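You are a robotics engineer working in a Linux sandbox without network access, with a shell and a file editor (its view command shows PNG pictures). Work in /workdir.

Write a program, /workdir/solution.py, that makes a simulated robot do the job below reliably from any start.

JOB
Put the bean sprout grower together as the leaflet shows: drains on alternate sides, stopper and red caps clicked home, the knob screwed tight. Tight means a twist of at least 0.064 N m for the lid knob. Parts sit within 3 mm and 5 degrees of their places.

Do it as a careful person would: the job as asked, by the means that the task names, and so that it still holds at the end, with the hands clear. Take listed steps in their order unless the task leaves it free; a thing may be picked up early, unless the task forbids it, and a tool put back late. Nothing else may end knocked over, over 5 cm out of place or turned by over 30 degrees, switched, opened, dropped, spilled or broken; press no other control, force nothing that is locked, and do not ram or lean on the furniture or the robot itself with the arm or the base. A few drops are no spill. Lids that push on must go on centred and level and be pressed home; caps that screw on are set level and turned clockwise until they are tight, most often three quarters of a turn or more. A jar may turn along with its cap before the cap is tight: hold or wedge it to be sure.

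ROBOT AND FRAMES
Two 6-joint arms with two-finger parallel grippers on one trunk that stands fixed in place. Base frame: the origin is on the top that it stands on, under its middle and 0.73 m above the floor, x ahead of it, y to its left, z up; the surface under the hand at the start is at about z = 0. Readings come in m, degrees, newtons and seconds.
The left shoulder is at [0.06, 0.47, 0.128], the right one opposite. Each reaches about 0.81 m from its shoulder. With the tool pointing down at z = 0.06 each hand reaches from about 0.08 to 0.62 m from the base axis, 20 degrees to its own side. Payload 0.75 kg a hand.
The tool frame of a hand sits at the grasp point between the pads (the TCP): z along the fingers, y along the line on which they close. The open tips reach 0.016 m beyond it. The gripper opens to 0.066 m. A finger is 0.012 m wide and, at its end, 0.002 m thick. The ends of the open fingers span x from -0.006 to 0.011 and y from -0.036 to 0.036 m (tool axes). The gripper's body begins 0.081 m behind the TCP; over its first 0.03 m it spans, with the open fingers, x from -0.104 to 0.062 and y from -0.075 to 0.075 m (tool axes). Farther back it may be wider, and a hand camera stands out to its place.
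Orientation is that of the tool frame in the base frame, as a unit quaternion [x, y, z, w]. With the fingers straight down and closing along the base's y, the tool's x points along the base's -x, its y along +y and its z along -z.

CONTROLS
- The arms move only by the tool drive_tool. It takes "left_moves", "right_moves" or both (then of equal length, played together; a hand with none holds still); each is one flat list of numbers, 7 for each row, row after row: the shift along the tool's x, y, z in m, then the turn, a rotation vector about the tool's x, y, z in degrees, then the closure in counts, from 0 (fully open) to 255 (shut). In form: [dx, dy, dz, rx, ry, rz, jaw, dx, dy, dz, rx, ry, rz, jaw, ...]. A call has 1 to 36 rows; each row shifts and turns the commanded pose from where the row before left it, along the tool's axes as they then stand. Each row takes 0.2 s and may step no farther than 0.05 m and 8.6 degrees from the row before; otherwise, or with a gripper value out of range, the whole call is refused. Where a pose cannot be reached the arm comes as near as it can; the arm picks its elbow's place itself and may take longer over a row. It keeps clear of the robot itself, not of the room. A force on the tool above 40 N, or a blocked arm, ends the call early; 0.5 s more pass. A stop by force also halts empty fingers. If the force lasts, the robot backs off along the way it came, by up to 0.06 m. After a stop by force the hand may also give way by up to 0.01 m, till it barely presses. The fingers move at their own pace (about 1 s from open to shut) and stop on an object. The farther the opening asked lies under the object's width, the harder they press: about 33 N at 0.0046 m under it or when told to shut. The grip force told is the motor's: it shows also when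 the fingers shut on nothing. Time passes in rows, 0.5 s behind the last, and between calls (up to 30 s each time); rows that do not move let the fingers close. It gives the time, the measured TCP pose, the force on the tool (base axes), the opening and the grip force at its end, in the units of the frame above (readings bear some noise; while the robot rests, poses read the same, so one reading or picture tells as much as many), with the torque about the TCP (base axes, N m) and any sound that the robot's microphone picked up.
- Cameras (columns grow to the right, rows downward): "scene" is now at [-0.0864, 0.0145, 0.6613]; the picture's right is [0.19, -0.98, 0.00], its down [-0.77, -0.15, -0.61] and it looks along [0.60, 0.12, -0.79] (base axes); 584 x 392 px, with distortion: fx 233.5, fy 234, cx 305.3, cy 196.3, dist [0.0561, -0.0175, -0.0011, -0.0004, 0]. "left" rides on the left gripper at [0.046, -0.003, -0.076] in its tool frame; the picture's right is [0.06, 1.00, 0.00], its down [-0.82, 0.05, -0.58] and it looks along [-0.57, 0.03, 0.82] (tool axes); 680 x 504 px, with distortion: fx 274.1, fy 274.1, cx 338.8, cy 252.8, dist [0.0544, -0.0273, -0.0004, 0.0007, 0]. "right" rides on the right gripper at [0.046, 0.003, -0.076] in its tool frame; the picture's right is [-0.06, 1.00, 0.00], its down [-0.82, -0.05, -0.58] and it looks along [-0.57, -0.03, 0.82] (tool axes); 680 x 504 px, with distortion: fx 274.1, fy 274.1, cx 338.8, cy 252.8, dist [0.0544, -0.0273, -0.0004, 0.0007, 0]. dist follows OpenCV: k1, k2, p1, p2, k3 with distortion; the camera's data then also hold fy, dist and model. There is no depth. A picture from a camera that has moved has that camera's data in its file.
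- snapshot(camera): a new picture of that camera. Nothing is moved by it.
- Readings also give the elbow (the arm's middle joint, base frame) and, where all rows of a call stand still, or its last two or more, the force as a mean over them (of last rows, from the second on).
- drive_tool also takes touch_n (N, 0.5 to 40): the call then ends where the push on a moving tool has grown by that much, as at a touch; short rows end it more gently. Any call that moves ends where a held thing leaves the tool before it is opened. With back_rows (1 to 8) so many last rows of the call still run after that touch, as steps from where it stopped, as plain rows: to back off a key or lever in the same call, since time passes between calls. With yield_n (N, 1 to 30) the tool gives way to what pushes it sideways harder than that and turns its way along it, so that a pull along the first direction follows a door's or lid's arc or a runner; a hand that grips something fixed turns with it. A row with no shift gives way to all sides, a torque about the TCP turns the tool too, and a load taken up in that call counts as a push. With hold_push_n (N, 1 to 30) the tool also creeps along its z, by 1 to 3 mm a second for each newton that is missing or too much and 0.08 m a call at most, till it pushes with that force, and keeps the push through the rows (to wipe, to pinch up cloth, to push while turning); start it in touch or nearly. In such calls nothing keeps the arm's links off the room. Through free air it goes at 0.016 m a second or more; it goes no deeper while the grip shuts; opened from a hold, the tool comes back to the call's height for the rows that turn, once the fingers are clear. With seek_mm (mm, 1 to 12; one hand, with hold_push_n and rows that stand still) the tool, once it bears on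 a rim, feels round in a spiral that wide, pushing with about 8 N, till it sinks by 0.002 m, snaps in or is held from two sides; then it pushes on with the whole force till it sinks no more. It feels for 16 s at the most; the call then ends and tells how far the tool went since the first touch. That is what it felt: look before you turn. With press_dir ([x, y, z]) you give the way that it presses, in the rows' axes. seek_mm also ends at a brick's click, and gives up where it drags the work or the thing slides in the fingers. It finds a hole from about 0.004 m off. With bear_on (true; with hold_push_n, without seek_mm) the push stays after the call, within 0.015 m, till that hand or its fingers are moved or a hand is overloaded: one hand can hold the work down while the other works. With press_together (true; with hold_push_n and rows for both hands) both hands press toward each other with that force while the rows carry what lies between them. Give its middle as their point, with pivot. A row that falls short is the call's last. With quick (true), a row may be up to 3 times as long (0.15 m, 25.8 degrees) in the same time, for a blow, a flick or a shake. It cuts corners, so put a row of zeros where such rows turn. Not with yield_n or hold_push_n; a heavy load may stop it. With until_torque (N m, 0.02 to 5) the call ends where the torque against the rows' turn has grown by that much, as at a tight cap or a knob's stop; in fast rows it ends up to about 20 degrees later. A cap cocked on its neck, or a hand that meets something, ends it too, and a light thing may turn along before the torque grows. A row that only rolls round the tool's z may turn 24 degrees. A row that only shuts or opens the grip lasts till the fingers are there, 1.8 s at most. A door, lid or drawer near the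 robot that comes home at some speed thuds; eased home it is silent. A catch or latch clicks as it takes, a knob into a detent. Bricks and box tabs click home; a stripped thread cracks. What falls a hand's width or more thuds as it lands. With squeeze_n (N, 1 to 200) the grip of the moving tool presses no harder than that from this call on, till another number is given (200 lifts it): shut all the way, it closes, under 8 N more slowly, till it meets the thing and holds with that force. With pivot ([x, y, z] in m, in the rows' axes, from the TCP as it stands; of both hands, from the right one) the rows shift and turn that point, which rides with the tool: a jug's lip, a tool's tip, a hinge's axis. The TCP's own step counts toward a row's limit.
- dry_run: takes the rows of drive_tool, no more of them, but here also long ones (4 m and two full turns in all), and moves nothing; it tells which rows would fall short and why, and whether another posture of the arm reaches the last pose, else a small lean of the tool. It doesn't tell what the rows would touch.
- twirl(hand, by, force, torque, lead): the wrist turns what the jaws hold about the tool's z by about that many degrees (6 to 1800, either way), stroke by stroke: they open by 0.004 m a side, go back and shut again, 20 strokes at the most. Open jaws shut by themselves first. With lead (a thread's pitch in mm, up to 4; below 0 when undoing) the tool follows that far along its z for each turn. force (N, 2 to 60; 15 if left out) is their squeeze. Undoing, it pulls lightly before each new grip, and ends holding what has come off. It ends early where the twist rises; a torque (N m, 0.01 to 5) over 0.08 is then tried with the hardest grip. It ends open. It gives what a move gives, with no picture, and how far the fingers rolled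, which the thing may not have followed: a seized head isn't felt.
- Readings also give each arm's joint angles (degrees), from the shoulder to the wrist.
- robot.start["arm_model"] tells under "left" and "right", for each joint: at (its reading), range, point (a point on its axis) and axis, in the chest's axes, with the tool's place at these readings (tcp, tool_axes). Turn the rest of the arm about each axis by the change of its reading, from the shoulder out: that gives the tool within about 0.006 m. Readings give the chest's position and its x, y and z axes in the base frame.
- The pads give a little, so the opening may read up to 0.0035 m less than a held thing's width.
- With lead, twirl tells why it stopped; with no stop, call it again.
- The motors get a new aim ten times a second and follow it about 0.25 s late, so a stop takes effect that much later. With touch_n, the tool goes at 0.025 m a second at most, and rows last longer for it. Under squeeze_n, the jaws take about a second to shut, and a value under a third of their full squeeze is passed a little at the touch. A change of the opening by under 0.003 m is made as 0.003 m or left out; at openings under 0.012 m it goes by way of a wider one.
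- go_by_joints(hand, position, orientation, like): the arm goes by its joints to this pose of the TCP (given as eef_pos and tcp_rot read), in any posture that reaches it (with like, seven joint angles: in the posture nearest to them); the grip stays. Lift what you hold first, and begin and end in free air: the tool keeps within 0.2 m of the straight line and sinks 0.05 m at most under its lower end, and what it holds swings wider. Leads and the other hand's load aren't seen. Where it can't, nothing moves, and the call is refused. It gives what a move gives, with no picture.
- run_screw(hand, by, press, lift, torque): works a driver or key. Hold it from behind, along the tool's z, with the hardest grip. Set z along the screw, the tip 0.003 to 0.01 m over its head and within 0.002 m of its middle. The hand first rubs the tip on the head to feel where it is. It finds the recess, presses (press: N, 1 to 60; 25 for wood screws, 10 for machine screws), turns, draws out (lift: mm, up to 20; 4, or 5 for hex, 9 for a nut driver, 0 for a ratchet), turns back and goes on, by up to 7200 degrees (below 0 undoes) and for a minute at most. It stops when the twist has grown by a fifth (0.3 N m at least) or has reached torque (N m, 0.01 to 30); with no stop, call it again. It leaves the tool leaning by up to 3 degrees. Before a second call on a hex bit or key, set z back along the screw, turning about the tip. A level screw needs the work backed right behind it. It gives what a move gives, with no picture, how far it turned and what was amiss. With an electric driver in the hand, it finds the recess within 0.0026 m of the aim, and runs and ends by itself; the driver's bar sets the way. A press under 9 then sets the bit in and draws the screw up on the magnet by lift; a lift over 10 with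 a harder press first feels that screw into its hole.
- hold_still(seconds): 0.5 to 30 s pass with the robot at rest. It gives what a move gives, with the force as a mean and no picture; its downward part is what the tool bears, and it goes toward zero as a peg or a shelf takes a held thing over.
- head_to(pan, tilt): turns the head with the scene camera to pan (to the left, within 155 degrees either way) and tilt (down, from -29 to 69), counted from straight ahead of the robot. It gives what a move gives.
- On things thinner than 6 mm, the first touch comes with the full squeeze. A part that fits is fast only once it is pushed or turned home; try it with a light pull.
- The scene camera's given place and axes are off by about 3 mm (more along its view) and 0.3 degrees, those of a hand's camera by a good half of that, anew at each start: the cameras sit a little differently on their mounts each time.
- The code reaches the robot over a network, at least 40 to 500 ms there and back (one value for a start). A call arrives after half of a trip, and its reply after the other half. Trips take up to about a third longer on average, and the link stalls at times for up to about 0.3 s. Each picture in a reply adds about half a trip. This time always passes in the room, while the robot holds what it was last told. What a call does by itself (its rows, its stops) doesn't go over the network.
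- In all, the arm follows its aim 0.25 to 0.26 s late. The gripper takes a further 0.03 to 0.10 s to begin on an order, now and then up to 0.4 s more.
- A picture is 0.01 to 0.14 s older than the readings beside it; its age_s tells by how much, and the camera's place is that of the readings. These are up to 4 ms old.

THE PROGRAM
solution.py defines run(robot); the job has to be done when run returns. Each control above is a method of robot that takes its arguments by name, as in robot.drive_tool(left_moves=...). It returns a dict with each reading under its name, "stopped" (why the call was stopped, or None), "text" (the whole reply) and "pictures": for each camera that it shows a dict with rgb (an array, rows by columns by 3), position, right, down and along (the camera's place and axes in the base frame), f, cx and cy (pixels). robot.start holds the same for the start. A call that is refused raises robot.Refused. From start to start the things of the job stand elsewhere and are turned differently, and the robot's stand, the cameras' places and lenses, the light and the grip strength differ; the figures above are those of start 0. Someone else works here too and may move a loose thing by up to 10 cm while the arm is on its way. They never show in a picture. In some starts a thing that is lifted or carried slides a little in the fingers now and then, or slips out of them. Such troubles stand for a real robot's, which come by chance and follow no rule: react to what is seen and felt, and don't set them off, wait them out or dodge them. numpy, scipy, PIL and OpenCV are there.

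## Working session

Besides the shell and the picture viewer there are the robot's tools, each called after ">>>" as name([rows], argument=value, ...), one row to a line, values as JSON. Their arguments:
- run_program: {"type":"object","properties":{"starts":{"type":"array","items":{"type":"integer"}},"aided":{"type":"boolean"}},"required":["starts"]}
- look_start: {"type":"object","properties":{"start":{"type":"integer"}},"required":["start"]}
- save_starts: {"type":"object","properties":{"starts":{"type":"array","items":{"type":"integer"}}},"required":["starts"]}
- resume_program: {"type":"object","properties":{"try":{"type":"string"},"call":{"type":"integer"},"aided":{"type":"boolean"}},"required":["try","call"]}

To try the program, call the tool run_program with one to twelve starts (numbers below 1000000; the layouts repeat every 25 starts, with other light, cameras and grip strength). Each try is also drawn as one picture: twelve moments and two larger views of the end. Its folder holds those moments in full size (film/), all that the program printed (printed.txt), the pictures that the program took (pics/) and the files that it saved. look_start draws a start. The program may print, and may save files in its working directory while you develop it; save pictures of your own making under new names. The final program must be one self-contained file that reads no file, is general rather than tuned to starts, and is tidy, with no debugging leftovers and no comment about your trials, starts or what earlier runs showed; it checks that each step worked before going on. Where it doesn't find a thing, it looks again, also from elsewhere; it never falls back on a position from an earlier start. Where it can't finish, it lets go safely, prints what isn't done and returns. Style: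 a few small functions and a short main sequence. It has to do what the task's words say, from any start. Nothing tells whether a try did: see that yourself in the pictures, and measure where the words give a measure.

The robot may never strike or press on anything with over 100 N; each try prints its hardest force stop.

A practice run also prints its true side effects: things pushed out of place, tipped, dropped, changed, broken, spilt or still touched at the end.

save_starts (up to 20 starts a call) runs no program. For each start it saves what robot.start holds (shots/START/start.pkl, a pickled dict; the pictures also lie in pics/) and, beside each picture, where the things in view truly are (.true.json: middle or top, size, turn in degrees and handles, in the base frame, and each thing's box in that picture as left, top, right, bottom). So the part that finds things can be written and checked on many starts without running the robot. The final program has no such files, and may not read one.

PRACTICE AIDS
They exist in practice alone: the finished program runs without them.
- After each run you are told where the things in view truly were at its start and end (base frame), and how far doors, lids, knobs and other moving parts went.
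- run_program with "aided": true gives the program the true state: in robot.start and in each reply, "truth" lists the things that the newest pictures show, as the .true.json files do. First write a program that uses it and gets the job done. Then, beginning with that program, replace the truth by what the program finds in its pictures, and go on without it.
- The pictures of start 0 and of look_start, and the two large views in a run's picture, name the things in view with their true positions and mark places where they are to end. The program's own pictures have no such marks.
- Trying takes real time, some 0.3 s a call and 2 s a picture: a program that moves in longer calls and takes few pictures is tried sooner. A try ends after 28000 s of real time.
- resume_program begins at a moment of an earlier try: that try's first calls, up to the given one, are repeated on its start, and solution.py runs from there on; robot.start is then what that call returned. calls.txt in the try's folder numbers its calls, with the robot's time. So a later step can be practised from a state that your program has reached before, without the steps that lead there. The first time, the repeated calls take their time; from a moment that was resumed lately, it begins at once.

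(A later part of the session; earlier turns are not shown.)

```bash
cd /workdir; cat src/h_place.py
```

```text
# ---------------------------------------------------------------- placing parts

# For each kind: how high over its seat it first meets the part below.
ENTRIES = {STOPPER: 9.5, CAP: 16, KNOB: 12}
GAP = 6
STROKE = 145
FINE = np.array([0.8, 0.8, 9, 1.3, 1.3, 0.5])


def find_base(bench, picture, base):
    """Whether a picture shows the top of the stack where it was. If it shows it elsewhere, that is noted."""
    before = level(base.T, base.z)
    found = find_standing(bench, picture, base)
    if not found:
        fits = [locate(picture, base.shape, pose(x, y) @ before, (18, 18, 2, 0.7, 0.7, 6), bench.solids(*bench.stack))
                for x in range(-100, 101, 40) for y in range(-100, 101, 40)]
        fit = max(fits, key=lambda fit: fit.share * fit.count)
        note("  stack search", vector(inv(before) @ fit.T), fit.share, fit.count)
        if fit.share > 0.7 and fit.count > 50:
            base.T = fit.T
    for part in bench.stack:
        if part is not base:
            part.T = level(base.T, base.z) @ inv(before) @ part.T
    return found


def watch(bench, arm, picture, part):
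    """Sees how a part lies in the hand."""
    spread = (2, 2, 1.5, 1.2, 1.2, 0.01) if part.shape.round else (3, 3, 3, 2, 2, 2)
    seen = any(find(bench, picture, part, arm.carried, np.multiply(spread, k)) for k in (1, 3, 6))
    if not (seen and holds(arm, part.shape)):
        raise Trouble(f"the {part.shape.name} is not seen in the hand")
    arm.hold(part)


def go_over(bench, arm, part, entry, gap):
    bench.travel(arm, arm.camera.true_tool(arm.poised(entry, gap)), [part], descent=24)


def let_go(arm):
    """Opens the fingers a little and lifts the hand. Fingers that meet a wall are first drawn up from it."""
    held = arm.width
    arm.set_jaws(held + 12)
    if arm.width < held + 9.5:
        note("  walled", held, arm.width)
        arm.set_jaws((held + arm.width) / 2)
        arm.move(pose(z=6) @ arm.tool, 3)
        arm.set_jaws(held + 7)
    arm.load = None
    arm.move(pose(z=50) @ arm.tool, 15)


def set_down(bench, arm, part, T):
    """Stands the part in the hand on the table."""
    go_over(bench, arm, part, T, 30)
    arm.move(arm.holding_at(pose(z=-3) @ T), 5, learn=0)
    part.T, part.z = level(arm.carried), 0.0
    let_go(arm)


def post_watcher(bench, arm, part, base, place, entry):
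    """Has the load wait beside the stack, and the free hand's camera look at the stack's top."""
    watcher = bench.other(arm)
    for _ in range(3):
        T = arm.holding_at(base.T @ entry)
        aside = (SHOULDERS[arm.side] - T[:3, 3]) * (0.28, 0.28, 0) + (0, 0, 30)
        way = [T, arm.holding_at(base.T @ place), pose(z=60) @ T, pose(*aside) @ T]
        bench.park(watcher)
        bench.travel(arm, way[-1], [part])
        if part.shape in TRAYS:
            watch(bench, arm, arm.camera.picture(), part)
        room = np.vstack([arm.loaded(arm.camera.joints_for(U)) for U in way])
        target = base.T[:3, 3] + (0, 0, base.shape.height + 10)
        part.T = arm.carried
        if find_base(bench, bench.look(watcher, target, 240, (40, 55), room, screens=[(Fingers(0), T)]), base):
            return watcher
    raise Trouble("the stack is not seen well")


def sits(part, goal):
    """Whether a part is seen at its goal, as nearly as a picture can tell."""
    miss = vector(inv(goal) @ part.T)
    note("  sits", miss, true_near(part.shape, part.T))
    slack = 2 * (part.shape is MESH)
    return (np.array([norm(miss[:2]), abs(miss[2]), norm(miss[3:5]), abs(miss[5])]) - slack < (4, 2.3, 2, 4)).all()


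def ease_in(bench, arm, watcher, part, inside):
    """Lowers a load past the rim. While an edge rests on the rim, it is shifted toward its low side."""
    for depth in (2, 4, 6, 7):
        arm.sink(inside[2, 3] - depth)
        find(bench, watcher.camera.picture(), part, arm.carried, (3, 3, 3, 4, 4, 1))
        miss = inv(inside) @ part.T
        note("  sunk", vector(miss), vector(inv(inside) @ arm.carried), true_near(part.shape, part.T))
        if miss[2, 3] + part.shape.half * abs(miss[2, :2]).sum() < 0.6 * NESTING:
            return True
        if tilt_of(miss) < 1:
            return False
        arm.trim(inside, np.r_[1.6 * miss[:2, 2] / norm(miss[:2, 2]), np.zeros(4)])
    return False


def line_up(bench, arm, watcher, part, entry):
    """Holds the load just over the pose in which it is to enter, as the watching camera shows it."""
    go_over(bench, arm, part, entry, GAP + 5)
    for _ in range(3):
        watch(bench, arm, watcher.camera.picture(), part)
        if (abs(arm.landing(arm.joints, entry)) < 1.2 * FINE).all():
            break
        arm.aim(entry, GAP, FINE)
    note("  landing", arm.landing(arm.joints, entry), true_near(part.shape, part.T))


def leave_seated(bench, arm, watcher, part, goal):
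    """Lets go, and sees with either hand's camera that the part sits."""
    let_go(arm)
    part.z = goal[2, 3]
    if not any(find(bench, looker.camera.picture(), part, goal, (2,) * 6) and sits(part, goal)
               for looker in (watcher, arm)):
        raise Trouble(f"the {part.shape.name} does not sit")
    bench.park(watcher)


def nest(bench, arm, part, base, place):
    """Sets a tray or the lid on the stack."""
    entry = place @ pose(z=NESTING)
    for _ in range(4):
        watcher = post_watcher(bench, arm, part, base, place, entry)
        line_up(bench, arm, watcher, part, base.T @ entry)
        if ease_in(bench, arm, watcher, part, base.T @ place):
            return leave_seated(bench, arm, watcher, part, base.T @ place)
        arm.follow(arm.line(arm.joints, arm.poised(base.T @ entry, 30), 8))
    raise Trouble(f"the {part.shape.name} does not go in")


def thread(arm, way):
    """Leads the load down through poses. If it is held up, it is drawn out by the way that it came."""
    for leg in (way[1:3], way[3:]):
        arm.lead([arm.holding_at(T) for T in leg], 3, learn=0)
        note("  down", vector(inv(leg[-1]) @ arm.carried))
        if (arm.carried - leg[-1])[2, 3] > 9:
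            back = [T for T in way[::-1] if T[2, 3] > arm.carried[2, 3]] + [pose(z=30) @ way[0]]
            arm.lead([arm.holding_at(T) for T in back], 6)
            return False
    return True


def slide_in(bench, arm, part, base, place):
    """Lays a mesh into a tray. It is a close fit, so it goes in aslant, the edge near the arm first."""
    side = np.sign(carry(inv(base.T @ place), SHOULDERS[arm.side])[0])
    way = [place @ pose(side * x, 0, z, ry=side * slant)
           for x, z, slant in ((-5, 50, 14), (-4.5, 42, 14), (1.5, 30, 14), (1.5, 18, 13), (0.5, 6, 4), (0, -1, 0))]
    for _ in range(3):
        watcher = post_watcher(bench, arm, part, base, place, way[0])
        line_up(bench, arm, watcher, part, base.T @ way[0])
        if thread(arm, [base.T @ T for T in way]):
            return leave_seated(bench, arm, watcher, part, base.T @ place)
    raise Trouble("the mesh does not go in")


def come_close(bench, arm, part, base, entry):
    """Holds a small part just over its entry on the base, by the camera of the hand that holds it."""
    for _ in range(3):
        go_over(bench, arm, part, base.T @ entry, 45)
        picture = arm.camera.picture()
        watch(bench, arm, picture, part)
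        if find_base(bench, picture, base):
            arm.follow(arm.line(arm.joints, arm.poised(base.T @ entry, GAP + 2), 8))
            return find_base(bench, arm.camera.picture(), base)
    raise Trouble("the stack is not seen well")


def dab(arm, entry):
    """Lowers the load lightly onto its entry. True if it sinks in."""
    arm.aim(entry, GAP, FINE * (0.8, 0.8, 1, 1.2, 1.2, 9))
    note("  landing", arm.landing(arm.joints, entry))
    arm.sink(entry[2, 3] - 8)
    return (entry - arm.carried)[2, 3] > 2.6


def slip_on(bench, arm, part, base, place):
    """Brings a small part into its hole or onto its peg.

    Forcing it would tilt it in the fingers, so where it bears on, the next likeliest spot is tried."""
    rise = pose(z=ENTRIES[part.shape])
    come_close(bench, arm, part, base, place @ rise)
    entry, spots = base.T @ place @ rise, np.mgrid[-3:3.1:0.5, -3:3.1:0.5].reshape(2, -1).T
    chances = np.exp(-0.5 * (((spots + (0.5, 0)) / (1.1, 0.8)) ** 2).sum(1))
    spots = spots @ upright(arm.tool)[:2, :2].T
    for _ in range(6):
        sunk = dab(arm, pose(*spots[chances.argmax()]) @ entry)
        note("  dab", upright(arm.tool)[:3, :3].T @ (arm.carried - entry)[:3, 3], LOG[-1][arm.side + "_contact_force"])
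        if sunk:
            arm.move(arm.holding_at(base.T @ place @ pose(z=-2)), 4, learn=0)
            note("  sunk", vector(inv(base.T @ place) @ arm.carried))
            break
        chances *= 1 - 0.9 * np.exp(-0.25 * norm(spots - (arm.carried - entry)[:2, 3], axis=1) ** 2)
        arm.follow(arm.line(arm.joints, arm.poised(entry, GAP + 2), 4))
    if not arm.snapped and (entry - arm.carried)[2, 3] < 4:
        raise Trouble(f"the {part.shape.name} does not go on")


def stance(arm, lower=0):
    """The tool pose, upright and centred, for the small part in the hand."""
    T = upright(arm.tool)
    T[:3, 3] = arm.carried[:3, 3] + (0, 0, BITES[arm.load.shape][0] + TIP - lower)
    return T


def grip_anew(arm, shape, joints):
    """Lets go of a small part that stands on its peg, and grips it again at other joint angles."""
    arm.ease()
    arm.set_jaws(BITES[shape][1] + 11)
    arm.follow(list(np.linspace(arm.joints, joints, 4)[1:]), learn=0)
    arm.settle(arm.camera.true_tool(joints), 1.2, 3)
    arm.set_jaws(0)


def click_home(bench, arm, part, base, place):
    """Fits the stopper or a cap and pushes ever harder till it snaps in."""
    arm.snapped = False
    slip_on(bench, arm, part, base, place)
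    if not arm.snapped and tilt_of(arm.tool @ DOWN) > 3:
        part.T = arm.carried
        grip_anew(arm, part.shape, arm.camera.joints_for(stance(arm)))
        arm.hold(part)
    with contextlib.suppress(Trouble):
        for _ in range(13):
            if not arm.snapped and apart(arm.carried, base.T @ place) < 7:
                arm.push(4)
                note("  push", vector(inv(base.T @ place) @ arm.carried), LOG[-1][arm.side + "_contact_force"])
    arm.ease()
    part.T, part.z = arm.carried, base.z + place[2, 3]
    let_go(arm)
    if not arm.snapped:
        raise Trouble(f"the {part.shape.name} does not snap in")


def screw_on(bench, arm, part, base, place):
    """Sets the knob on its stud and turns it, stroke by stroke, till a fresh grip finds it tight."""
    arm.snapped, turned = False, 0
    slip_on(bench, arm, part, base, place)
    wound_back = np.r_[arm.camera.joints_for(stance(arm, 2))[:5], -STROKE]
    arm.load, part.T, part.z = None, base.T @ place, base.z + place[2, 3]
    for _ in range(9):
        with contextlib.suppress(Trouble):
            grip_anew(arm, KNOB, wound_back)
            arm.push(5)
            if turned > 360 and arm.twist(36, 2) and holds(arm, KNOB):
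                note("  tight", arm.joints[5] + STROKE, LOG[-1][arm.side + "_ft_torque"], true_near(KNOB, part.T))
                arm.ease()
                return let_go(arm)
            arm.twist(STROKE - arm.joints[5], 8)
            turned += (arm.joints[5] + STROKE) * holds(arm, KNOB)
            note("  twisted", turned, arm.width, arm.tool[:3, 3], true_near(KNOB, part.T))
    raise Stuck("the knob does not come tight")


def free_hands(bench):
    """Stands back what a hand still holds and parks both."""
    for arm in sorted(bench.arms, key=lambda arm: arm.opening > 0):
        part = arm.load
        if part is not None:
            part.T, part.z = level(arm.carried), 0.0
            if holds(arm, part.shape) and part.shape is not BASIN:
                arm.move(pose(z=45) @ arm.tool, 15)
                bench.park(bench.other(arm))
                set_down(bench, arm, part, part.home)
        if arm.opening == 0:
            let_go(arm)
    for arm in bench.arms:
        bench.park(arm)


def shift(bench, shape, margin, bother):
    """Stands a part of a kind on a spot with a free margin, where it is least bother."""
    def cost(T):
        return bench.crowding(carry_balls(T, shape.balls + (0, 0, margin, margin)), moving) + bother(T)

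    moving = [part for part in bench.of(shape) if part.in_the_way]
    spot = min((pose(x, y, rz=-90) for x in range(70, 440, 15) for y in range(-300, 301, 15)), key=cost)
    note("  shift", shape.name, vector(spot), cost(spot))
    arm, part, turned = fetch(bench, shape, Part(shape, spot), np.eye(4))
    arm.move(pose(z=30) @ arm.tool, 15)
    set_down(bench, arm, part, spot @ turned)


def put(bench, shape, base, place, fit):
    """Takes a part of a kind and fits it in a place on the base, trying anew if that fails."""
    note("=====", shape.name, bench.robot.n)
    failure = None
    for _ in range(6):
        try:
            if failure:
                free_hands(bench)
                top = base.T[:3, 3] + (0, 0, base.shape.height)
                with contextlib.suppress(Trouble):
                    find_base(bench, bench.look(bench.nearest_arm(top), top, 230, (10, 45)), base)
            if isinstance(failure, Unreachable):
                shift(bench, shape, 30, lambda T: stretch(T)[1] / 20 + max(170 - (T - base.T)[0, 3], 0) / 5)
            arm, part, turned = fetch(bench, shape, base, place)
            arm.move(pose(z=30) @ arm.tool, 15)
            fit(bench, arm, part, base, turned)
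        except (Trouble, bench.robot.Refused) as trouble:
            failure = trouble
            print(f"Trying again: {trouble}.")
            note("  TROUBLE", trouble, bench.robot.n)
        else:
            part.T, part.z = base.T @ turned, base.z + place[2, 3]
            bench.stack.append(part)
            return part
    raise Stuck(f"the {shape.name} is not in its place")


def lane(basin, T):
    """Balls that fill the basin's way to a pose."""
    return np.vstack([carry_balls(U, BASIN.balls) for U in (T, level((T + basin.T) / 2))])


def work_spot(bench, basin):
    """A spot where both hands reach the top of the finished stack, with few parts in the way to it."""
    def cost(T):
        (near, far), balls = stretch(T), lane(basin, T)
        return (bench.crowding(balls + (0, 0, 8, 8), bench.parts)
                + sum(min(max(20 - part.gap(balls), 0) ** 2 / 30, 2) for part in bench.parts if part is not basin)
                + max(near - 480, 0) / 5 + max(far - 510, 0) / 20 + abs(T[0, 3] - 200) / 40)

    return min((pose(x, y, rz=yaw) for x in range(180, 330, 10) for y in range(-90, 91, 6)
                for yaw in (-90, yaw_of(basin.T))), key=cost)


def clear_way(bench):
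    """Moves aside what lies between the basin and the spot for it, and tells that spot."""
    for _ in range(4):
        basin = bench.seek(BASIN)[0]
        spot = work_spot(bench, basin)
        note("spot", vector(spot))
        part = min((part for part in bench.parts if part is not basin), key=lambda part: part.gap(lane(basin, spot)))
        if part.gap(lane(basin, spot)) > 12:
            return spot
        part.in_the_way = True
        with contextlib.suppress(Trouble):
            shift(bench, part.shape, 10, lambda T: apart(T, part.T) / 100
                  + max(30 - Part(part.shape, T).gap(lane(basin, spot)), 0))
        part.in_the_way = False
        free_hands(bench)
    return level(basin.T)


def slide_basin(bench, spot):
    """Slides the basin, which is too heavy to be lifted, to a spot. True if it is then seen there."""
    arm, basin, _ = fetch(bench, BASIN, Part(BASIN, spot), np.eye(4))
    way = [pose(z=10) @ arm.tool, arm.holding_at(pose(z=10) @ spot)]
    arm.lead(way + way[-1:], 5, learn=0)
    note("  drawn", vector(arm.carried), LOG[-1][arm.side + "_contact_force"], true_near(BASIN, arm.carried))
    arm.move(arm.holding_at(level(arm.carried)), 4, learn=0)
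    basin.T = level(arm.carried)
    let_go(arm)
    return find(bench, arm.camera.picture(), basin, basin.T, (7, 7, 2, 0.7, 0.7, 5)) and apart(basin.T, spot) < 30


def draw_near(bench):
    """Brings the basin to a handy spot, with its label to the robot. If that fails, it is used where it is."""
    for _ in range(3):
        try:
            if slide_basin(bench, clear_way(bench)):
                break
        except Trouble as trouble:
            print(f"Trying again: {trouble}.")
            note("  TROUBLE", trouble, bench.robot.n)
            free_hands(bench)
    return bench.seek(BASIN)[0]


# ---------------------------------------------------------------- the job

def assemble(bench):
    top = draw_near(bench)
    bench.stack = [top]
    put(bench, STOPPER, top, pose(z=3), click_home)
    for shape, turn in ((GREEN, 0), (GREEN, 180), (GREEN, 180), (BLUE, 180)):
        top = put(bench, shape, top, pose(z=top.shape.height - NESTING, rz=turn), nest)
        if shape is GREEN:
            put(bench, MESH, top, pose(z=FLOOR), slide_in)
        put(bench, CAP, top, pose(PIPE_X, 0, FLOOR), click_home)
    top = put(bench, LID, top, pose(z=top.shape.height - NESTING, rz=180), nest)
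    put(bench, KNOB, top, pose(z=24), screw_on)


def run(robot):
    bench = Bench(robot)
    note(setattr(robot, "bench", bench))
    try:
        bench.survey()
        assemble(bench)
        print("The grower is put together.")
    except (Stuck, Trouble, robot.Refused) as trouble:
        left = [f"{count} x {shape.name}" for shape in KIT
                if (count := KIT[shape] - sum(part.shape is shape for part in bench.stack))]
        print(f"Giving up: {trouble}. Not fitted: {', '.join(left)}.")
    with contextlib.suppress(Trouble, robot.Refused):
        free_hands(bench)
```

```bash
cd /workdir; cat src/e_arm.py
```

```text
# ---------------------------------------------------------------- arms

OPEN = 66.0
TIGHT = 0.12  # N m
SHOULDER, WRIST = np.eye(6)[1], np.eye(6)[3:]
DOWN = pose(ry=180)
JOINT_LIMITS = np.array([[-170, -95, 30, -140, 15, -168], [170, 66, 165, 140, 118, 168]])


def hand_spheres(width):
    """Balls (x, y, z, radius) in the tool frame that fill a hand."""
    fingers = [(2, side * (width / 2 + y), z, r) for side in (-1, 1)
               for y, z, r in ((0, 10, 6), (3, -4, 10), (7, -28, 17), (10, -56, 26))]
    return np.array(fingers + [(-6, -48, -102, 33), (-6, 48, -102, 33), (-6, 0, -102, 33), (48, 0, -90, 17),
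                               (-55, 0, -118, 36), (-90, 0, -118, 36), (0, 0, -155, 45), (0, 0, -210, 50)])


class Trouble(Exception):
    """A step has not worked, and may be tried again."""


class Stopped(Trouble):
    """A move has ended early."""

    def __init__(self, message, reason):
        super().__init__(message)
        self.reason = reason


class Unreachable(Trouble):
    """No hand can both take a part and put it in its place."""


class Stuck(Exception):
    """The job cannot be finished."""


class Arm:
    """An arm that is led in true poses, making up for the friction in its joints.

    A joint stays put while its command lies within a band round its reading, so each is
    commanded to the edge of that band in the way it is to go. The bands are learnt as it moves."""

    def __init__(self, robot, side):
        self.robot, self.side, self.camera = robot, side, HandCamera(robot, side)
        self.band = np.array([[-0.15, -1.2, -0.5, -0.05, -0.9, -0.3], [0.2, 0.4, 0.5, 0.2, -0.5, 0.1]])
        self.opening, self.load, self.grip, self.snapped = OPEN, None, None, False
        self.read(robot.start)
        self.command = backward(side, pose(*tool_reading(robot.start, side)[:3, 3]) @ DOWN)

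    def read(self, reply):
        self.joints = backward(self.side, tool_reading(reply, self.side))
        self.width = reply[self.side + "_grip_width"] * 1000
        self.snapped |= "snap" in reply["text"]
        return reply

    @property
    def tool(self):
        return self.camera.true_tool(self.joints)

    def fingers(self):
        return Fingers(self.width), self.tool

    def spheres(self, joints, width=None):
        """The hand and the forearm at these joint angles, as balls in the base frame."""
        T, balls = self.camera.true_tool(joints), hand_spheres(self.opening if width is None else width)
        elbow = SHOULDERS[self.side] + spin(2, joints[0]) @ spin(1, joints[1]) @ UPPER_ARM
        forearm = np.linspace(T[:3, 3] - HAND * T[:3, 2], elbow, 6)[1:]
        return np.r_[carry_balls(T, balls), np.c_[forearm, np.full(5, 40)]]

    def loaded(self, joints):
        """The arm's balls together with some for the part that it holds."""
        if self.load is None:
            return self.spheres(joints)
        T = self.camera.true_tool(joints) @ self.grip
        return np.r_[self.spheres(joints), carry_balls(T, self.load.shape.balls)]

    def margins(self, T):
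        """How far each joint stays from its limits with the tool at a pose."""
        joints = self.camera.joints_for(T)
        return np.minimum(joints - JOINT_LIMITS[0], JOINT_LIMITS[1] - joints)

    def within_reach(self, T):
        """A tool pose, leant about its TCP as far as the elbow's limit demands."""
        axis = np.cross((0, 0, 1), -carry(inv(T), SHOULDERS[self.side]))
        for _ in range(25):
            if self.margins(T)[2] < -4:
                T = T @ pose(0, 0, 0, *axis / norm(axis))
        return T

    def line(self, start, goal, step):
        """Joint angles along a straight line of the tool from one set of them to another."""
        a, b = self.camera.true_tool(start), self.camera.true_tool(goal)
        count = int(max(norm((a - b)[:3, 3]) / step, norm(vector(inv(a) @ b)[3:]) / 8,
                        abs(goal - start).max() / 8)) + 1
        path = []
        for t in np.arange(1, count + 1) / count:
            T = self.camera.true_tool(start + t * (goal - start))
            T[:3, 3] = (a + t * (b - a))[:3, 3]
            path.append(np.clip(self.camera.joints_for(T), JOINT_LIMITS[0] - 5, JOINT_LIMITS[1] + 5))
        return path

    def send(self, commands, **options):
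        """Plays commanded joint angles as rows."""
        jaw = float(np.clip((OPEN - self.opening) / OPEN * 255, 0, 255))
        rows = []
        for command in commands:
            step = inv(forward(self.side, self.command)) @ forward(self.side, command)
            shift, turn = np.split(vector(step), 2)
            count = int(max(norm(shift) / 49.5, norm(turn) / 8.5)) + 1
            for k in range(count):
                back = pose(0, 0, 0, *(-turn * k / count))[:3, :3]
                rows.append([*(back @ shift / count / 1000), *(turn / count), jaw])
            self.command = command
        for first in range(0, len(rows), 36):
            moves = {self.side + "_moves": np.ravel(rows[first:first + 36]).tolist()}
            reply = self.read(self.robot.drive_tool(**moves, **options))
            if reply["stopped"] or "out of reach" in reply["text"]:
                self.rest(reply)
                raise Stopped(f"the {self.side} arm has not got there", reply["stopped"] or "")
        return reply

    def rest(self, reply):
        """Commands the arm to where it is, after a call that has left its command elsewhere."""
        T = forward(self.side, self.joints)
        self.command = self.joints
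        if "pose is now the measured one" not in reply["text"]:
            with contextlib.suppress(self.robot.Refused):
                self.read(self.robot.go_by_joints(hand=self.side, position=(T[:3, 3] / 1000).tolist(),
                                                  orientation=Rotation.from_matrix(T[:3, :3]).as_quat().tolist()))

    def follow(self, path, learn=0.3):
        """Leads the joints along a path. The bands are shifted by a share of what they then fall short."""
        at, way, lead = self.joints, np.zeros(6), self.command - self.joints
        commands = []
        for joints in path + path[-1:]:
            moving = abs(joints - at) > 0.06
            way = np.where(moving, np.sign(joints - at), way)
            lead = np.where(moving, np.where(way > 0, self.band[1], self.band[0]), lead)
            at = np.where(moving, joints, at)
            commands.append(at + lead)
        reply = self.send(commands)
        self.band += learn * np.clip(at - self.joints, -0.6, 0.6) * np.array([way < 0, way > 0])
        return reply

    def lead(self, poses, step, **options):
        """Moves the tool through poses along straight lines."""
        stops = [self.joints] + [self.camera.joints_for(self.within_reach(T)) for T in poses]
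        return self.follow([joints for a, b in zip(stops, stops[1:]) for joints in self.line(a, b, step)], **options)

    def move(self, T, step=45, **options):
        return self.lead([T], step, **options)

    def settle(self, T, within=0.6, tries=5):
        """Moves till the readings put the tool at a pose."""
        for _ in range(tries):
            miss = vector(inv(T) @ self.tool)
            if norm(miss[:3]) < within and norm(miss[3:]) < 0.7 * within:
                return
            self.move(T, 20, learn=0.7)

    def set_jaws(self, opening):
        """Opens or shuts the fingers, and waits till they are there or press on something."""
        self.opening = opening
        for _ in range(3):
            if self.send([self.command])[self.side + "_finger_force"] > 15 > opening or abs(self.width - opening) < 2.5:
                return

    def push(self, depth):
        """Commands the tool deeper than before, so that it presses harder on what it stands on."""
        lead = self.camera.joints_for(pose(z=-depth) @ self.tool) - self.joints
        return self.send([self.command + lead] * 2)

    def twist(self, angle, step):
        """Rolls the tool clockwise. True if what it holds has stopped it by the torque of a tight screw."""
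        try:
            self.send([self.command + k * step * WRIST[2] for k in range(1, max(2, int(angle / step) + 1))],
                      until_torque=TIGHT)
        except Stopped as stop:
            return "torque" in stop.reason
        return False

    def ease(self):
        """Stops pressing."""
        return self.send([self.joints + self.band.mean(0)])

    def hold(self, part):
        """Notes how a part, as last seen, lies in the fingers."""
        self.load, self.grip = part, inv(self.tool) @ part.T

    @property
    def carried(self):
        """The pose of the part in the hand."""
        return self.tool @ self.grip

    def holding_at(self, T):
        """The tool pose that holds the load at a pose."""
        return T @ inv(self.grip)

    def swung(self, joints, z):
        """The joint angles after the shoulder alone has brought the load to a height."""
        for _ in range(3):
            at = (self.camera.true_tool(joints) @ self.grip)[:3, 3]
            joints = joints + SHOULDER * np.degrees((at[2] - z) / norm((at - SHOULDERS[self.side])[:2]))
        return joints

    def landing(self, joints, goal):
        """How the load would miss a goal if the shoulder alone lowered it."""
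        return vector(inv(goal) @ self.camera.true_tool(self.swung(joints, goal[2, 3])) @ self.grip)

    def poised(self, goal, gap):
        """The joint angles that hold the load a gap over a goal, a swing of the shoulder away."""
        return self.swung(self.camera.joints_for(self.holding_at(goal)), goal[2, 3] + gap)

    def aim(self, goal, gap, within):
        """Brings the load's landing onto a goal, by the wrist alone when little is left to do."""
        for _ in range(5):
            miss, low = self.landing(self.joints, goal), (self.carried - goal)[2, 3] < gap / 4
            note("    aim", miss, "gap %.1f" % (self.carried[2, 3] - goal[2, 3]))
            if (abs(miss) < within).all():
                return
            if low or norm(miss[:2]) > 3.5 or (abs(miss[3:5]) > within[3:5]).any():
                self.follow(self.line(self.joints, self.poised(goal, gap + 2 + 2 * low), 10))
            else:
                self.trim(goal, -miss * (abs(miss) > 0.6 * within))

    def trim(self, goal, change):
        """Shifts and turns the load's landing in the plane of a goal, by the wrist alone."""
        miss, planar = self.landing(self.joints, goal), [0, 1, 5]
        slopes = np.transpose([self.landing(self.joints + turn, goal) - miss for turn in WRIST])
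        self.follow([self.joints + np.linalg.solve(slopes[planar], change[planar]) @ WRIST])

    def sink(self, z):
        """Lowers the load by the shoulder alone, so that the other joints add no error."""
        goal = self.swung(self.joints, z)
        count = int(abs(self.carried[2, 3] - z) / 3) + 1
        return self.follow(list(np.linspace(self.joints, goal, count + 1)[1:]), learn=0)
```

```bash
cd /workdir; cat src/g_job.py; cat src/f_bench.py
```

```text
# ---------------------------------------------------------------- taking parts

# For each kind: how high above its foot the fingers bite, and how wide it is there.
BITES = {BASIN: (39, 8), GREEN: (28, 2.2), BLUE: (28, 2.2), MESH: (17, 4.7), LID: (23, 22),
         CAP: (20.5, 16), KNOB: (16, 28), STOPPER: (27, 11)}
TIP = 8  # how far the bite lies beyond the TCP
LEANS = 0, 5, -5, 10, -10, 15, -15, 20, -20, 30, -30


def grips(shape):
    """The tool poses, in a part's frame, by which it can be held, each with its lean."""
    height, width = BITES[shape]
    if shape in (BASIN, *TRAYS):
        holds = [pose(rz=wall) @ pose(shape.half - 0.4 - width / 2, 0, height, rz=side)
                 for wall in range(0, 360, 90) for side in (90, -90)]
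    else:
        holds = [pose(z=height, rz=yaw) for yaw in range(0, 360, 180 if shape is MESH else 15)]
    return [(hold @ DOWN @ pose(ry=lean) @ pose(z=-TIP), lean) for lean in LEANS for hold in holds]


def upright(T):
    """A tool pose turned about its bite till it points straight down."""
    x, y, z = carry(T, np.array([0, 0, TIP]))
    return pose(x, y, z, rz=np.degrees(np.arctan2(-T[0, 1], T[1, 1]))) @ DOWN @ pose(z=-TIP)


def look_pose(part, grip):
    return pose(z=45 if part.shape.round else 70) @ part.T @ grip


def take_cost(bench, arm, part, grip):
    return (bench.hazard(arm, part.T @ grip, BITES[part.shape][1] + 18, [part])
            + bench.hazard(arm, look_pose(part, grip), OPEN, [part]))


def put_cost(bench, arm, part, T):
    ignore = [part] + [p for p in bench.stack if p.shape is MESH]
    poses = [T, pose(z=50) @ T] + [upright(T)] * part.shape.round
    return sum(bench.hazard(arm, U, BITES[part.shape][1] + 10, ignore) for U in poses) / 2


def stretch(T):
    """How far a pose is from the nearer and from the farther shoulder."""
    return sorted(norm((T[:3, 3] - shoulder)[:2]) for shoulder in SHOULDERS.values())


def leisure(part, base):
    """How well a part can wait: those near the stack and small ones that only one hand reaches cannot."""
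    return min(apart(part.T, base.T), 200) / 10 - part.shape.round * np.clip(stretch(part.T)[1] - 600, 0, 90) / 12


def alike(A, B):
    """Whether two grips bite at the same spot and in the same direction."""
    return apart(A, B) < 15 and abs(A[:3, 1] @ B[:3, 1]) > 0.8


def plan(bench, parts, base, place):
    """The easiest arm, part, grip and place on the base."""
    places = [place @ pose(rz=turn) for turn in range(0, 360, 15 if parts[0].shape.round else 360)]
    best = (np.inf,)
    for arm in bench.arms:
        puts = {}
        for part in sorted(parts, key=lambda part: leisure(part, base)):
            for grip, lean in grips(part.shape):
                cost = abs(lean) / 5 + leisure(part, base) + 8 * sum(alike(grip, g) for g in part.tried)
                cost += take_cost(bench, arm, part, grip) if cost < best[0] else np.inf
                for place in places if cost < min(best[0], 1000) else ():
                    key = (np.round(place @ grip, 2) + 0.0).tobytes()
                    if key not in puts:
                        puts[key] = put_cost(bench, arm, part, base.T @ place @ grip)
                    if cost + puts[key] < best[0]:
                        best = cost + puts[key], arm, part, grip, place
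    if best[0] > 70:
        raise Unreachable(f"no hand can bring the {parts[0].shape.name} to its place")
    note("plan", best[0], best[1].side, vector(best[2].T), "grip", yaw_of(best[3] @ DOWN), tilt_of(best[3] @ DOWN), "place", yaw_of(best[4]))
    return best[1:]


def find(bench, picture, part, prior, spread):
    """Whether a picture shows a part near a pose; if so, the part's pose is put right."""
    fit = locate(picture, part.shape, prior, spread, bench.solids(part))
    note("  find", part.shape.name, vector(inv(prior) @ fit.T), "share %.2f count %d score %.2f" % (fit.share, fit.count, fit.score))
    found = fit.share > (0.5 if part in bench.stack else 0.55) and fit.count > 14
    if found:
        part.T = fit.T
    return found


def find_standing(bench, picture, part):
    """Finds a part upright where it was, or else askew if it has been left loose on the stack."""
    spread = (4, 4, 0.7, 0.3, 0.3, 0.01) if part.shape.round else (4, 4, 2, 0.7, 0.7, 2)
    return (find(bench, picture, part, level(part.T, part.z), spread)
            or part.z > 0 and part not in bench.stack
            and find(bench, picture, part, level(part.T, part.z + 10), (6, 6, 10, 9, 9, 4)))


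def replace(bench, part):
    """Searches for a loose part that is not where it was."""
    bench.parts.remove(part)
    bench.misses.append(part.T)
    bench.hunt(part.shape, part.T[:3, 3])


def find_drain(bench, arm, tray):
    """Looks into a tray from above to see on which side its drain pipe stands."""
    near = arm.joints + 100 * WRIST[2] * -np.sign(arm.joints[5])
    picture = bench.look(arm, tray.T[:3, 3] + (0, 0, 20), 190, (0, 12), near=near)
    if not find_standing(bench, picture, tray):
        return replace(bench, tray)
    turn = pipe_turn(picture, tray.shape, tray.T, bench.solids(tray))
    if turn is not None:
        tray.T, tray.drain_known = tray.T @ pose(rz=turn), True


def look_at(bench, arm, part, grip):
    """Goes over a part and looks. True if it lies as was thought."""
    thought = part.T
    bench.travel(arm, look_pose(part, grip))
    if not find_standing(bench, arm.camera.picture(), part):
        replace(bench, part)
        return False
    return apart(part.T, thought) < 10 and abs(yaw_of(inv(thought) @ part.T)) < 8


def holds(arm, shape):
    """Whether the fingers stand as far apart as they do on a part."""
    width = BITES[shape][1]
    return abs(arm.width - width) < 1.2 + 0.1 * width


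def take(arm, part, grip):
    """Grips a part that the hand has just looked at."""
    T = (part.T if part.z else level(part.T, part.T[2, 3])) @ grip
    part.tried.append(grip)
    arm.opening = BITES[part.shape][1] + 19
    arm.move(pose(z=25) @ T, 20)
    arm.move(pose(z=9) @ T, 6, learn=0.8)
    arm.move(pose(z=0.5) @ T, 4, learn=0.5)
    note("  over grip", (arm.tool - T)[2, 3])
    if (arm.tool - T)[2, 3] > 10:
        arm.move(pose(z=70) @ T, 15)
        raise Trouble(f"the fingers have met something over the {part.shape.name}")
    arm.settle(T, 2, 4)
    note("  at grip", vector(inv(T) @ arm.tool))
    arm.set_jaws(0)
    note("  closed", arm.width)
    arm.hold(part)
    part.home = part.home if part.z else level(part.T)
    if not holds(arm, part.shape):
        raise Trouble(f"the {part.shape.name} is not in the fingers")


def fetch(bench, shape, base, place):
    """Grips a part of a kind so that it can be put in a place on the base."""
    for _ in range(8):
        arm, part, grip, turned = plan(bench, bench.seek(shape), base, place)
        bench.park(bench.other(arm))
        arm.opening = OPEN
        if shape in TRAYS and not part.drain_known:
            find_drain(bench, arm, part)
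        elif look_at(bench, arm, part, grip):
            take(arm, part, grip)
            return arm, part, turned
    raise Trouble(f"no {shape.name} is seen well enough to be taken")


# ---------------------------------------------------------------- the bench

KIT = {BASIN: 1, LID: 1, BLUE: 1, MESH: 3, GREEN: 3, STOPPER: 1, CAP: 4, KNOB: 1}
CLUTTER_HEIGHT = 275
TRUNK = np.array([(0, 0, z, 40.0) for z in range(20, 700, 40)])


class Bench:
    """The robot and what it knows of the parts."""

    def __init__(self, robot):
        self.robot, self.head = robot, Camera(robot, "scene")
        self.left, self.right = self.arms = Arm(robot, "left"), Arm(robot, "right")
        self.parts, self.sightings, self.overviews = [], [], [self.head.picture(robot.start["pictures"]["scene"])]
        self.clutter, self.stack, self.misses, self.random = [], [], [], np.random.default_rng(1)

    def other(self, arm):
        return self.right if arm is self.left else self.left

    def nearest_arm(self, point):
        return min(self.arms, key=lambda arm: norm(SHOULDERS[arm.side] - point))

    def of(self, shape):
        return [part for part in self.parts if part.shape is shape]

    def loose(self, shape):
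        """The parts of a kind still to be fitted; one that is in the way or askew on the stack comes first."""
        parts = [part for part in self.of(shape) if part not in self.stack]
        return [part for part in parts if part.z > 0 or part.in_the_way] or parts

    def solids(self, *but):
        return [(p.shape, p.T) for p in self.parts if p not in but] + [arm.fingers() for arm in self.arms]

    def map_clutter(self):
        """Marks, in each overview, what is neither table nor a part; wider, as its sides may look like table."""
        self.clutter = []
        for picture in self.overviews:
            r, g, b = cv2.split(picture.smooth)
            mask = np.uint8(~((r > 1.15 * g) & (r < 1.5 * g) & (b < 0.6 * r) & (b > 0.3 * r)))
            for part in self.parts:
                half, top = part.shape.half + 10, part.shape.height + 5
                corners = np.array(list(itertools.product((-half, half), (-half, half), (0, top))))
                cv2.fillConvexPoly(mask, cv2.convexHull(np.int32(picture.pixels(carry(part.T, corners)))), 0)
            mask = cv2.morphologyEx(mask, cv2.MORPH_OPEN, np.ones((5, 5), np.uint8))
            mask = cv2.dilate(mask, np.ones((1, 21), np.uint8))
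            self.clutter.append((picture, cv2.distanceTransform(1 - mask, cv2.DIST_L2, 3)))

    def clutter_gap(self, balls):
        """The gap between balls and clutter, which may be wherever a ball and its foot both show it."""
        gap = np.full(len(balls), -np.inf if self.clutter else np.inf)
        for (picture, distance), points in itertools.product(self.clutter, (balls[:, :3], balls[:, :3] * (1, 1, 0))):
            size = norm(points - picture.place[:3, 3], axis=1) / picture.shot["f"]
            gap = np.maximum(gap, sample(distance, picture.pixels(points)) * size - balls[:, 3])
        return gap

    def crowding(self, balls, ignore=(), others=None, berth=0):
        """A cost for how near balls come to the parts, to clutter and to other balls; the stack gets a berth."""
        centres, radii = balls[:, :3], balls[:, 3]
        gaps = [part.gap(balls) - berth * (part in self.stack) for part in self.parts if part not in ignore]
        lows = centres[:, 2] - radii
        gaps.append(np.maximum(self.clutter_gap(balls) + 4, lows - CLUTTER_HEIGHT).min())
        gaps.append(lows[radii > 12].min(initial=99))
        robot = TRUNK if others is None else np.r_[TRUNK, others]
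        gaps.append((norm(centres[:, None] - robot[:, :3], axis=2) - radii[:, None] - robot[:, 3]).min() - 15)
        return (np.maximum(12 - np.array(gaps), 0) ** 2).sum() / 30

    def hazard(self, arm, T, width=None, ignore=(), others=None):
        """A cost for holding the tool at a pose; over 10 is unfit."""
        margins = arm.margins(T)
        if margins.min() < 0:
            return 1000.0
        balls = arm.spheres(arm.camera.joints_for(T), width)
        return (np.maximum(14 - margins, 0) ** 2).sum() / 50 + self.crowding(balls, ignore, others)

    def travel(self, arm, T, ignore=(), descent=0):
        """Goes to a pose by the first way that is clear, which may end in a slow descent."""
        if arm.margins(T).min() < -6:
            raise Trouble(f"the {arm.side} arm does not reach far enough")
        above = lifted(arm, T, T[2, 3] + descent) if descent else T
        others, best = self.other(arm).spheres(self.other(arm).joints), None
        for via in detours(arm, above):
            stops = [arm.joints] + [arm.camera.joints_for(U) for U in via + [above]]
            legs = [arm.line(a, b, 45) for a, b in zip(stops, stops[1:])]
            path = [joints for leg in legs for joints in leg + leg[-1:]]
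            crowds = [self.crowding(arm.loaded(joints), ignore, others, 8) for joints in [arm.joints] + path]
            cost = sum(crowds[1:-2]) + len(path) / 4
            cost += np.maximum(abs(path - JOINT_LIMITS.mean(0)) - np.ptp(JOINT_LIMITS, axis=0) / 2, 0).sum()
            if best is None or cost < best[0]:
                best = cost, path, max(crowds) - max(crowds[0], crowds[-1])
            if cost < len(path) / 4 + 0.2:
                break
        _, path, worst = best
        note("  travel", arm.side, len(path), "cost %.1f" % (best[0] - len(path) / 4), "%.1f" % worst)
        if worst > 12:
            raise Trouble(f"the {arm.side} arm has no clear way")
        return arm.follow(path + arm.line(path[-1], arm.camera.joints_for(T), 8) if descent else path[:-1])

    def look(self, arm, target, distance, slant=(0, 20), others=None, near=None, screens=()):
        """A hand's picture of a target from a distance, at a slant from straight above."""
        best = 25, None
        near = arm.joints if near is None else near
        for _ in range(400):
            bearing, roll, pitch, pan, lean = self.random.uniform((-180, -180, 15, -15, slant[0]),
                                                                  (180, 180, 19, 15, slant[1]))
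            aim = pose(ry=pitch) @ pose(rx=pan)
            eye = (pose(*target, rz=bearing) @ pose(ry=lean) @ pose(z=distance, rz=roll - bearing)
                   @ DOWN @ aim)
            T = eye @ pose(*-arm.camera.mount[:3, 3])
            cost = tilt_of(T @ DOWN) / 20 + abs(arm.camera.joints_for(T) - near).max() / 60
            if cost < best[0]:
                cost += 10 * hidden(target + 0.8 * GREEN.balls[:, :3] * (1.8, 1.8, 0), eye[:3, 3], screens).mean()
                best = min(best, (cost + self.hazard(arm, T, OPEN, others=others), T), key=lambda b: b[0])
        note("  look", arm.side, "%.1f" % best[0])
        if best[1] is None:
            raise Trouble(f"the {arm.side} hand has no clear place to look from")
        arm.opening = OPEN
        self.travel(arm, best[1])
        return arm.camera.picture()

    def park(self, arm):
        """Takes an arm out of the other's way and of the scene camera's view."""
        side = np.sign(SHOULDERS[arm.side][1])
        T = pose(270, side * 350, 290, rz=-side * 45) @ DOWN
        if norm((arm.tool - T)[:3, 3]) > 40:
            self.travel(arm, T)

    def vacant(self, shape, T):
        """Whether no known part stands where one of this kind is seen."""
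        return all(apart(T, p.T) > 0.85 * (shape.half + p.shape.half) for p in self.parts)

    def add(self, shape, fits):
        """Takes up the parts found that are still missing."""
        for fit in fits:
            if self.vacant(shape, fit.T) and len(self.of(shape)) < KIT[shape]:
                self.parts.append(Part(shape, level(fit.T)))

    def views(self, around):
        """Pictures of ever more of the table: near a place, from the head, then patch by patch."""
        spots = [np.array([x, y, 0]) for x in (400, 220) for y in (0, 170, -170, 340, -340)]
        for spot in [around, None] + sorted(spots, key=lambda spot: norm(spot - around)):
            arm = None if spot is None else self.nearest_arm(spot)
            with contextlib.suppress(Trouble):
                for idle in self.arms:
                    if idle is not arm:
                        self.park(idle)
                yield self.head.picture() if arm is None else self.look(arm, spot, 290, (0, 35))

    def hunt(self, shape, around):
        """Takes up a part of this kind that stands where none is known."""
        for picture in self.views(around * (1, 1, 0)):
            for fit in search(picture, shape, self.solids()):
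                if self.vacant(shape, fit.T) and sum(apart(fit.T, T) < 10 for T in self.misses) < 2:
                    note("  hunted", shape.name, vector(fit.T), "score %.2f" % fit.score)
                    return self.parts.append(Part(shape, level(fit.T)))
        raise Trouble(f"the {shape.name} is not to be seen")

    def seek(self, shape):
        """The loose parts of a kind; if none is known, the table is searched from its middle outward."""
        if not self.loose(shape):
            self.hunt(shape, np.array([350, 0, 0]))
        return self.loose(shape)

    def overview(self):
        """Finds the large parts with the scene camera."""
        picture = self.head.picture()
        self.overviews.append(picture)
        for shape in KIT:
            if not shape.round:
                self.add(shape, search(picture, shape, []))
        self.sightings += sight_parts(self.head, picture, self.parts, (1, 1, 1, 0.1, 0.1, 0.1), [])
        self.map_clutter()

    def sight(self, arm, picture, spread):
        """Calibrates an arm by a picture of its camera."""
        self.sightings += sight_parts(arm.camera, picture, self.parts, spread, [arm.fingers()])
        calibrate(self.sightings)

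    def survey(self):
        self.robot.head_to(pan=0, tilt=58)
        for arm in self.arms:
            self.park(arm)
        self.overview()
        basin, shots = self.seek(BASIN)[0].T[:3, 3], []
        for arm in self.arms:
            nearest = sorted((p.T[:3, 3] for p in self.parts), key=lambda at: -at[1] * SHOULDERS[arm.side][1])
            own = np.mean(nearest[:5], axis=0)
            views = [(own, 300, (0, 20), -90), (basin + (110, 0, 0), 310, (0, 20), 0),
                     (basin + (0, 0, 30), 240, (35, 45), 90), (own, 250, (0, 20), 130)]
            for k, (target, distance, slant, roll) in enumerate(views):
                with contextlib.suppress(Trouble):
                    picture = self.look(arm, target, distance, slant, near=np.r_[arm.joints[:5], roll])
                    self.sight(arm, picture, (7, 7, 7, 3, 3, 3) if k < 3 else (4, 4, 4, 1, 1, 1))
                    shots.append((arm, picture.shot))
            self.park(arm)
        for shape in (STOPPER, CAP, KNOB):
            fits = []
            for arm, shot in shots:
                picture = arm.camera.picture(shot)
                fingers = Fingers(OPEN), picture.place @ inv(arm.camera.mount)
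                fits += search(picture, shape, self.solids() + [fingers])
            self.add(shape, sorted(fits, key=lambda fit: -fit.score * fit.count))
        self.map_clutter()


def lifted(arm, T, height):
    """A tool pose raised to a height, and drawn in as far as the arm's reach demands."""
    T = pose(z=height - T[2, 3]) @ T
    wrist = T[:3, 3] - HAND * T[:3, 2] - SHOULDERS[arm.side]
    room = np.sqrt(max(580 ** 2 - wrist[2] ** 2, 0))
    return pose(*(wrist[:2] * min(0, room / norm(wrist[:2]) - 1))) @ T


def detours(arm, T):
    """Lists of poses to pass on the way to a pose: none, ever higher ones, then some to the side."""
    yield []
    for rise in (0, 30, 60, 100, 150, 200):
        height = max(arm.tool[2, 3], T[2, 3]) + rise
        yield [lifted(arm, U, height) for U in (arm.tool, T) if U[2, 3] < height - 5]
    for rise, bearing in itertools.product((40, 120), range(0, 360, 45)):
        middle = arm.camera.true_tool((arm.joints + arm.camera.joints_for(T)) / 2)
        middle[:3, 3] = (arm.tool + T)[:3, 3] / 2 + spin(2, bearing) @ (130, 0, 0)
        yield [lifted(arm, middle, middle[2, 3] + rise)]
```

```bash
cd /workdir; cat dev/logger.py; cat dev/tr.py; cat dev/mont.py; cat /tmp/p.py; for s in 336 341 343; do echo == $s; cat runs/033_start$s/printed.txt; tail -70 runs/033_start$s/calls.txt | cut -c1-110 | tail -5; ls runs/033_start$s; done
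```

```text
# ---- dev logging
import pickle, time, traceback
np.set_printoptions(precision=2,suppress=True,linewidth=170)
LOG=[]; TRUTH=[]
NOTES=open('notes.txt','w')
def note(*a): print(*a,file=NOTES,flush=True)
NAMES={'drip basin':BASIN,'sprouting tray':GREEN,'watering tray':BLUE,'seed mesh':MESH,'grower lid':LID,'siphon cap':CAP,'lid knob':KNOB,'basin stopper':STOPPER}
class Spy:
    def __init__(s,robot): s._r=robot; s.start=robot.start; s.Refused=robot.Refused; s.n=0; s.bench=None; s._keep('start',{},robot.start)
    def _keep(s,name,kw,r):
        e={k:v for k,v in r.items() if k not in('pictures',)}; e['call']=name; e['kw']=kw; e['n']=s.n; e['tag']=name
        e['pictures']={c:{k:v for k,v in p.items() if k!='rgb'}|{'png':cv2.imencode('.png',p['rgb'][:,:,::-1])[1]} for c,p in r.get('pictures',{}).items()}
        b=getattr(s,'bench',None)
        if b: e['state']=dict(parts=[(p.shape.name,p.T) for p in b.parts],errors={c.name:c.errors for c in(b.head,b.left.camera,b.right.camera)},arms={a.side:(a.joints,a.command,a.band.copy(),a.width) for a in b.arms},zs=[(p.z,p.drain_known,p.home) for p in b.parts],stack=[b.parts.index(p) for p in b.stack if p in b.parts],hands={a.side:(a.opening,a.load and (a.load.shape.name,a.grip,b.parts.index(a.load) if a.load in b.parts else None)) for a in b.arms})
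        LOG.append(e)
        if 'truth' in r: TRUTH[:]=r['truth']
        extra=[l for l in r['text'].split('\n') if not l.startswith(('left_','right_','chest','head','time_s','truth','stops so far')) and 'joints allow' not in l and l.strip()]
        if name not in('start','snapshot') and (r['stopped'] or extra): note('   #',s.n,name,r['stopped'],[x[:300] for x in extra])
    def __getattr__(s,name):
        def call(**kw):
            s.n+=1; r=getattr(s._r,name)(**kw); s._keep(name,kw,r); return r
        return call
def true_near(name,T):
    c=[t for t in TRUTH if NAMES.get(t['name']) is name]
    if not c: return None
    t=min(c,key=lambda t:norm(np.array(t['centre'])*1e3-carry(T,np.array([0,0,name.height/2]))))
    return '<%d %d %d yaw %d tilt %d>'%(*(np.array(t['centre'])*1e3).round(),t['yaw'],t['tilt'])
def dev(main):
    def run(robot):
        spy=Spy(robot)
        try: main(spy)
        except Trouble as t: print('GAVE UP',t); note(traceback.format_exc())
        except Exception: print(traceback.format_exc()[-600:]); note(traceback.format_exc())
        pickle.dump(LOG,open('log.pkl','wb'))
    return run
def restore(robot,run,i):
    import glob
    L=pickle.load(open(glob.glob(f'/workdir/runs/{run}*')[0]+'/log.pkl','rb'))
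    def dec(r):
        for p in r['pictures'].values(): p['rgb']=cv2.imdecode(p['png'],1)[:,:,::-1].copy()
        return r
    now=robot.start; robot.start=dec(L[0]); b=Bench(robot); robot.start=now; LOG[:]=[{k:v for k,v in L[0].items()}]+L[1:i+1]; robot.n=i
    for p in L[0]['pictures'].values(): del p['rgb']
    by={s.name:s for s in KIT}
    first=next(r for r in L[1:] if 'scene' in r['pictures'] and r['call']=='snapshot'); b.overviews.append(b.head.picture(dec(first)['pictures']['scene'])); del first['pictures']['scene']['rgb']
    b.parts=[Part(by[n],T) for n,T in next(r['state']['parts'] for r in L if len(r.get('state',{}).get('parts',[]))>=14)]; b.map_clutter()
    st=L[min(i+1,len(L)-1)]['state']; b.parts=[Part(by[n],T) for n,T in st['parts']]; b.stack=[b.parts[k] for k in st['stack']]
    for p,z,(_,T) in zip(b.parts,st['zs'],st['parts']): p.z,p.drain_known,p.home=z; p.T=T
    for c in(b.head,b.left.camera,b.right.camera): c.errors=st['errors'][c.name]
    st=L[i]['state']
    for a in b.arms:
        a.joints,a.command,a.band,a.width=st['arms'][a.side]; a.opening,load=st['hands'][a.side]; a.load=load and (b.parts[load[2]] if len(load)>2 else min(b.loose(by[load[0]]),key=lambda p:norm((p.T-a.tool@load[1])[:3,3]))); a.grip=load and load[1]
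        if a.side+'_eef_pos' in now: a.read(now)
    robot.bench=b; return b
def auto(robot,*runs):
    import glob
    for d in sum((glob.glob(f'/workdir/runs/{r}*') for r in runs),[]):
        t=robot.start['time_s']
        n=[int(l.split()[0]) for l in open(d+'/calls.txt') if l.split()[0].isdigit() and abs(float(l.split()[1])-t)<0.06 and 'drive' in l]
        if n:
            L=pickle.load(open(d+'/log.pkl','rb'))
            if all(norm(np.subtract(L[n[0]][k],robot.start[k]))<0.003 for k in('left_eef_pos','right_eef_pos')): del L; return restore(robot,d.split('/')[-1],n[0])
    raise Exception('no match %s'%t)
import sys,pickle,glob,numpy as np
# tr.py RUN START name a z : truth of things near the stack by call
L=pickle.load(open(glob.glob(f'/workdir/runs/{sys.argv[1]}_start{sys.argv[2]}')[0]+'/log.pkl','rb'))
name=sys.argv[3]; a,z=int(sys.argv[4]),int(sys.argv[5]); last=None
for r in L[a:z]:
    t=[(*(np.array(t['centre'])*1e3).round().astype(int).tolist(),round(t['yaw']),round(t['tilt'])) for t in r.get('truth',[]) if name in t['name']]
    if t!=last and 'truth' in r: print(r['n'],r['call'],r.get('time_s'),t)
    last=t if 'truth' in r else last
import sys,glob,cv2,numpy as np
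# mont.py RUN START from to [cam] [cols] [scale]
d=f'/workdir/runs/{sys.argv[1]}_start{sys.argv[2]}'; a,b=int(sys.argv[3]),int(sys.argv[4]); cam=sys.argv[5] if len(sys.argv)>5 else ''
cols=int(sys.argv[6]) if len(sys.argv)>6 else 4; sc=float(sys.argv[7]) if len(sys.argv)>7 else 0.5
T={int(l.split()[0]):l.split()[1] for l in open(d+'/calls.txt') if l.split()[0].isdigit()}
ims=[]
for f in sorted(glob.glob(d+'/pics/*.png')):
    n,c=f.split('/')[-1][:-4].split('_'); n=int(n)
    if a<=n<=b and cam.strip('-') in c:
        im=cv2.resize(cv2.imread(f),(int(680*sc),int(504*sc)),interpolation=cv2.INTER_AREA); cv2.putText(im,f'{n} {c} {T.get(n)}',(4,14),0,0.5,(0,255,255),1); ims.append(im)
while len(ims)%cols: ims.append(ims[0]*0)
cv2.imwrite('/workdir/pics/a.png',np.vstack([np.hstack(ims[i:i+cols]) for i in range(0,len(ims),cols)])); print(len(ims))
import sys,pickle,glob,numpy as np
sys.path.insert(0,'/workdir'); 
import os; os.chdir('/tmp')
from solution import *
L=pickle.load(open(glob.glob(f'/workdir/runs/{sys.argv[1]}_start{sys.argv[2]}')[0]+'/log.pkl','rb'))
side=sys.argv[3]
for n in range(int(sys.argv[4]),int(sys.argv[5])):
    r=L[n]
    if side+'_eef_pos' not in r: continue
    print(n,r['call'],np.array(r[side+'_eef_pos'])*1e3,r[side+'_joint angles'],r[side+'_contact_force'],r[side+'_grip_width'])
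    k=side+'_moves'
    if n+1<len(L) and k in L[n+1]['kw'] and len(sys.argv)>6:
        T=forward(side,L[n+1]['state']['arms'][side][1]) if 0 else tool_reading(r,side)
        for row in np.reshape(L[n+1]['kw'][k],(-1,7)):
            T=T@pose(*row[:3]*1e3,*row[3:6]); print('      ',T[:3,3],'tilt %.0f'%tilt_of(T@DOWN),backward(side,T))
== 336
Giving up: the knob does not come tight. Not fitted: 1 x knob.
521 862.7 s drive_tool
522 869.4 s drive_tool
523 870.4 s drive_tool
524 871.9 s drive_tool
525 876.7 s drive_tool
calls.txt
film
film.png
pics
printed.txt
solution.py
== 341
The grower is put together.
495 874.4 s drive_tool
496 875.4 s drive_tool
497 877.3 s drive_tool
498 879.1 s drive_tool
499 884.5 s drive_tool
calls.txt
film
film.png
pics
printed.txt
solution.py
== 343
Trying again: no hand can bring the green tray to its place.
Trying again: no hand can bring the green tray to its place.
Trying again: no hand can bring the green tray to its place.
Trying again: no hand can bring the green tray to its place.
Trying again: no hand can bring the green tray to its place.
Trying again: no hand can bring the green tray to its place.
Giving up: the green tray is not in its place. Not fitted: 1 x lid, 1 x blue tray, 1 x mesh, 1 x green tray, 2 x cap, 1 x knob.
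324 574.6 s snapshot
325 578.6 s drive_tool
326 581.0 s drive_tool
327 581.2 s snapshot
328 584.8 s drive_tool
calls.txt
film
film.png
pics
printed.txt
solution.py
```

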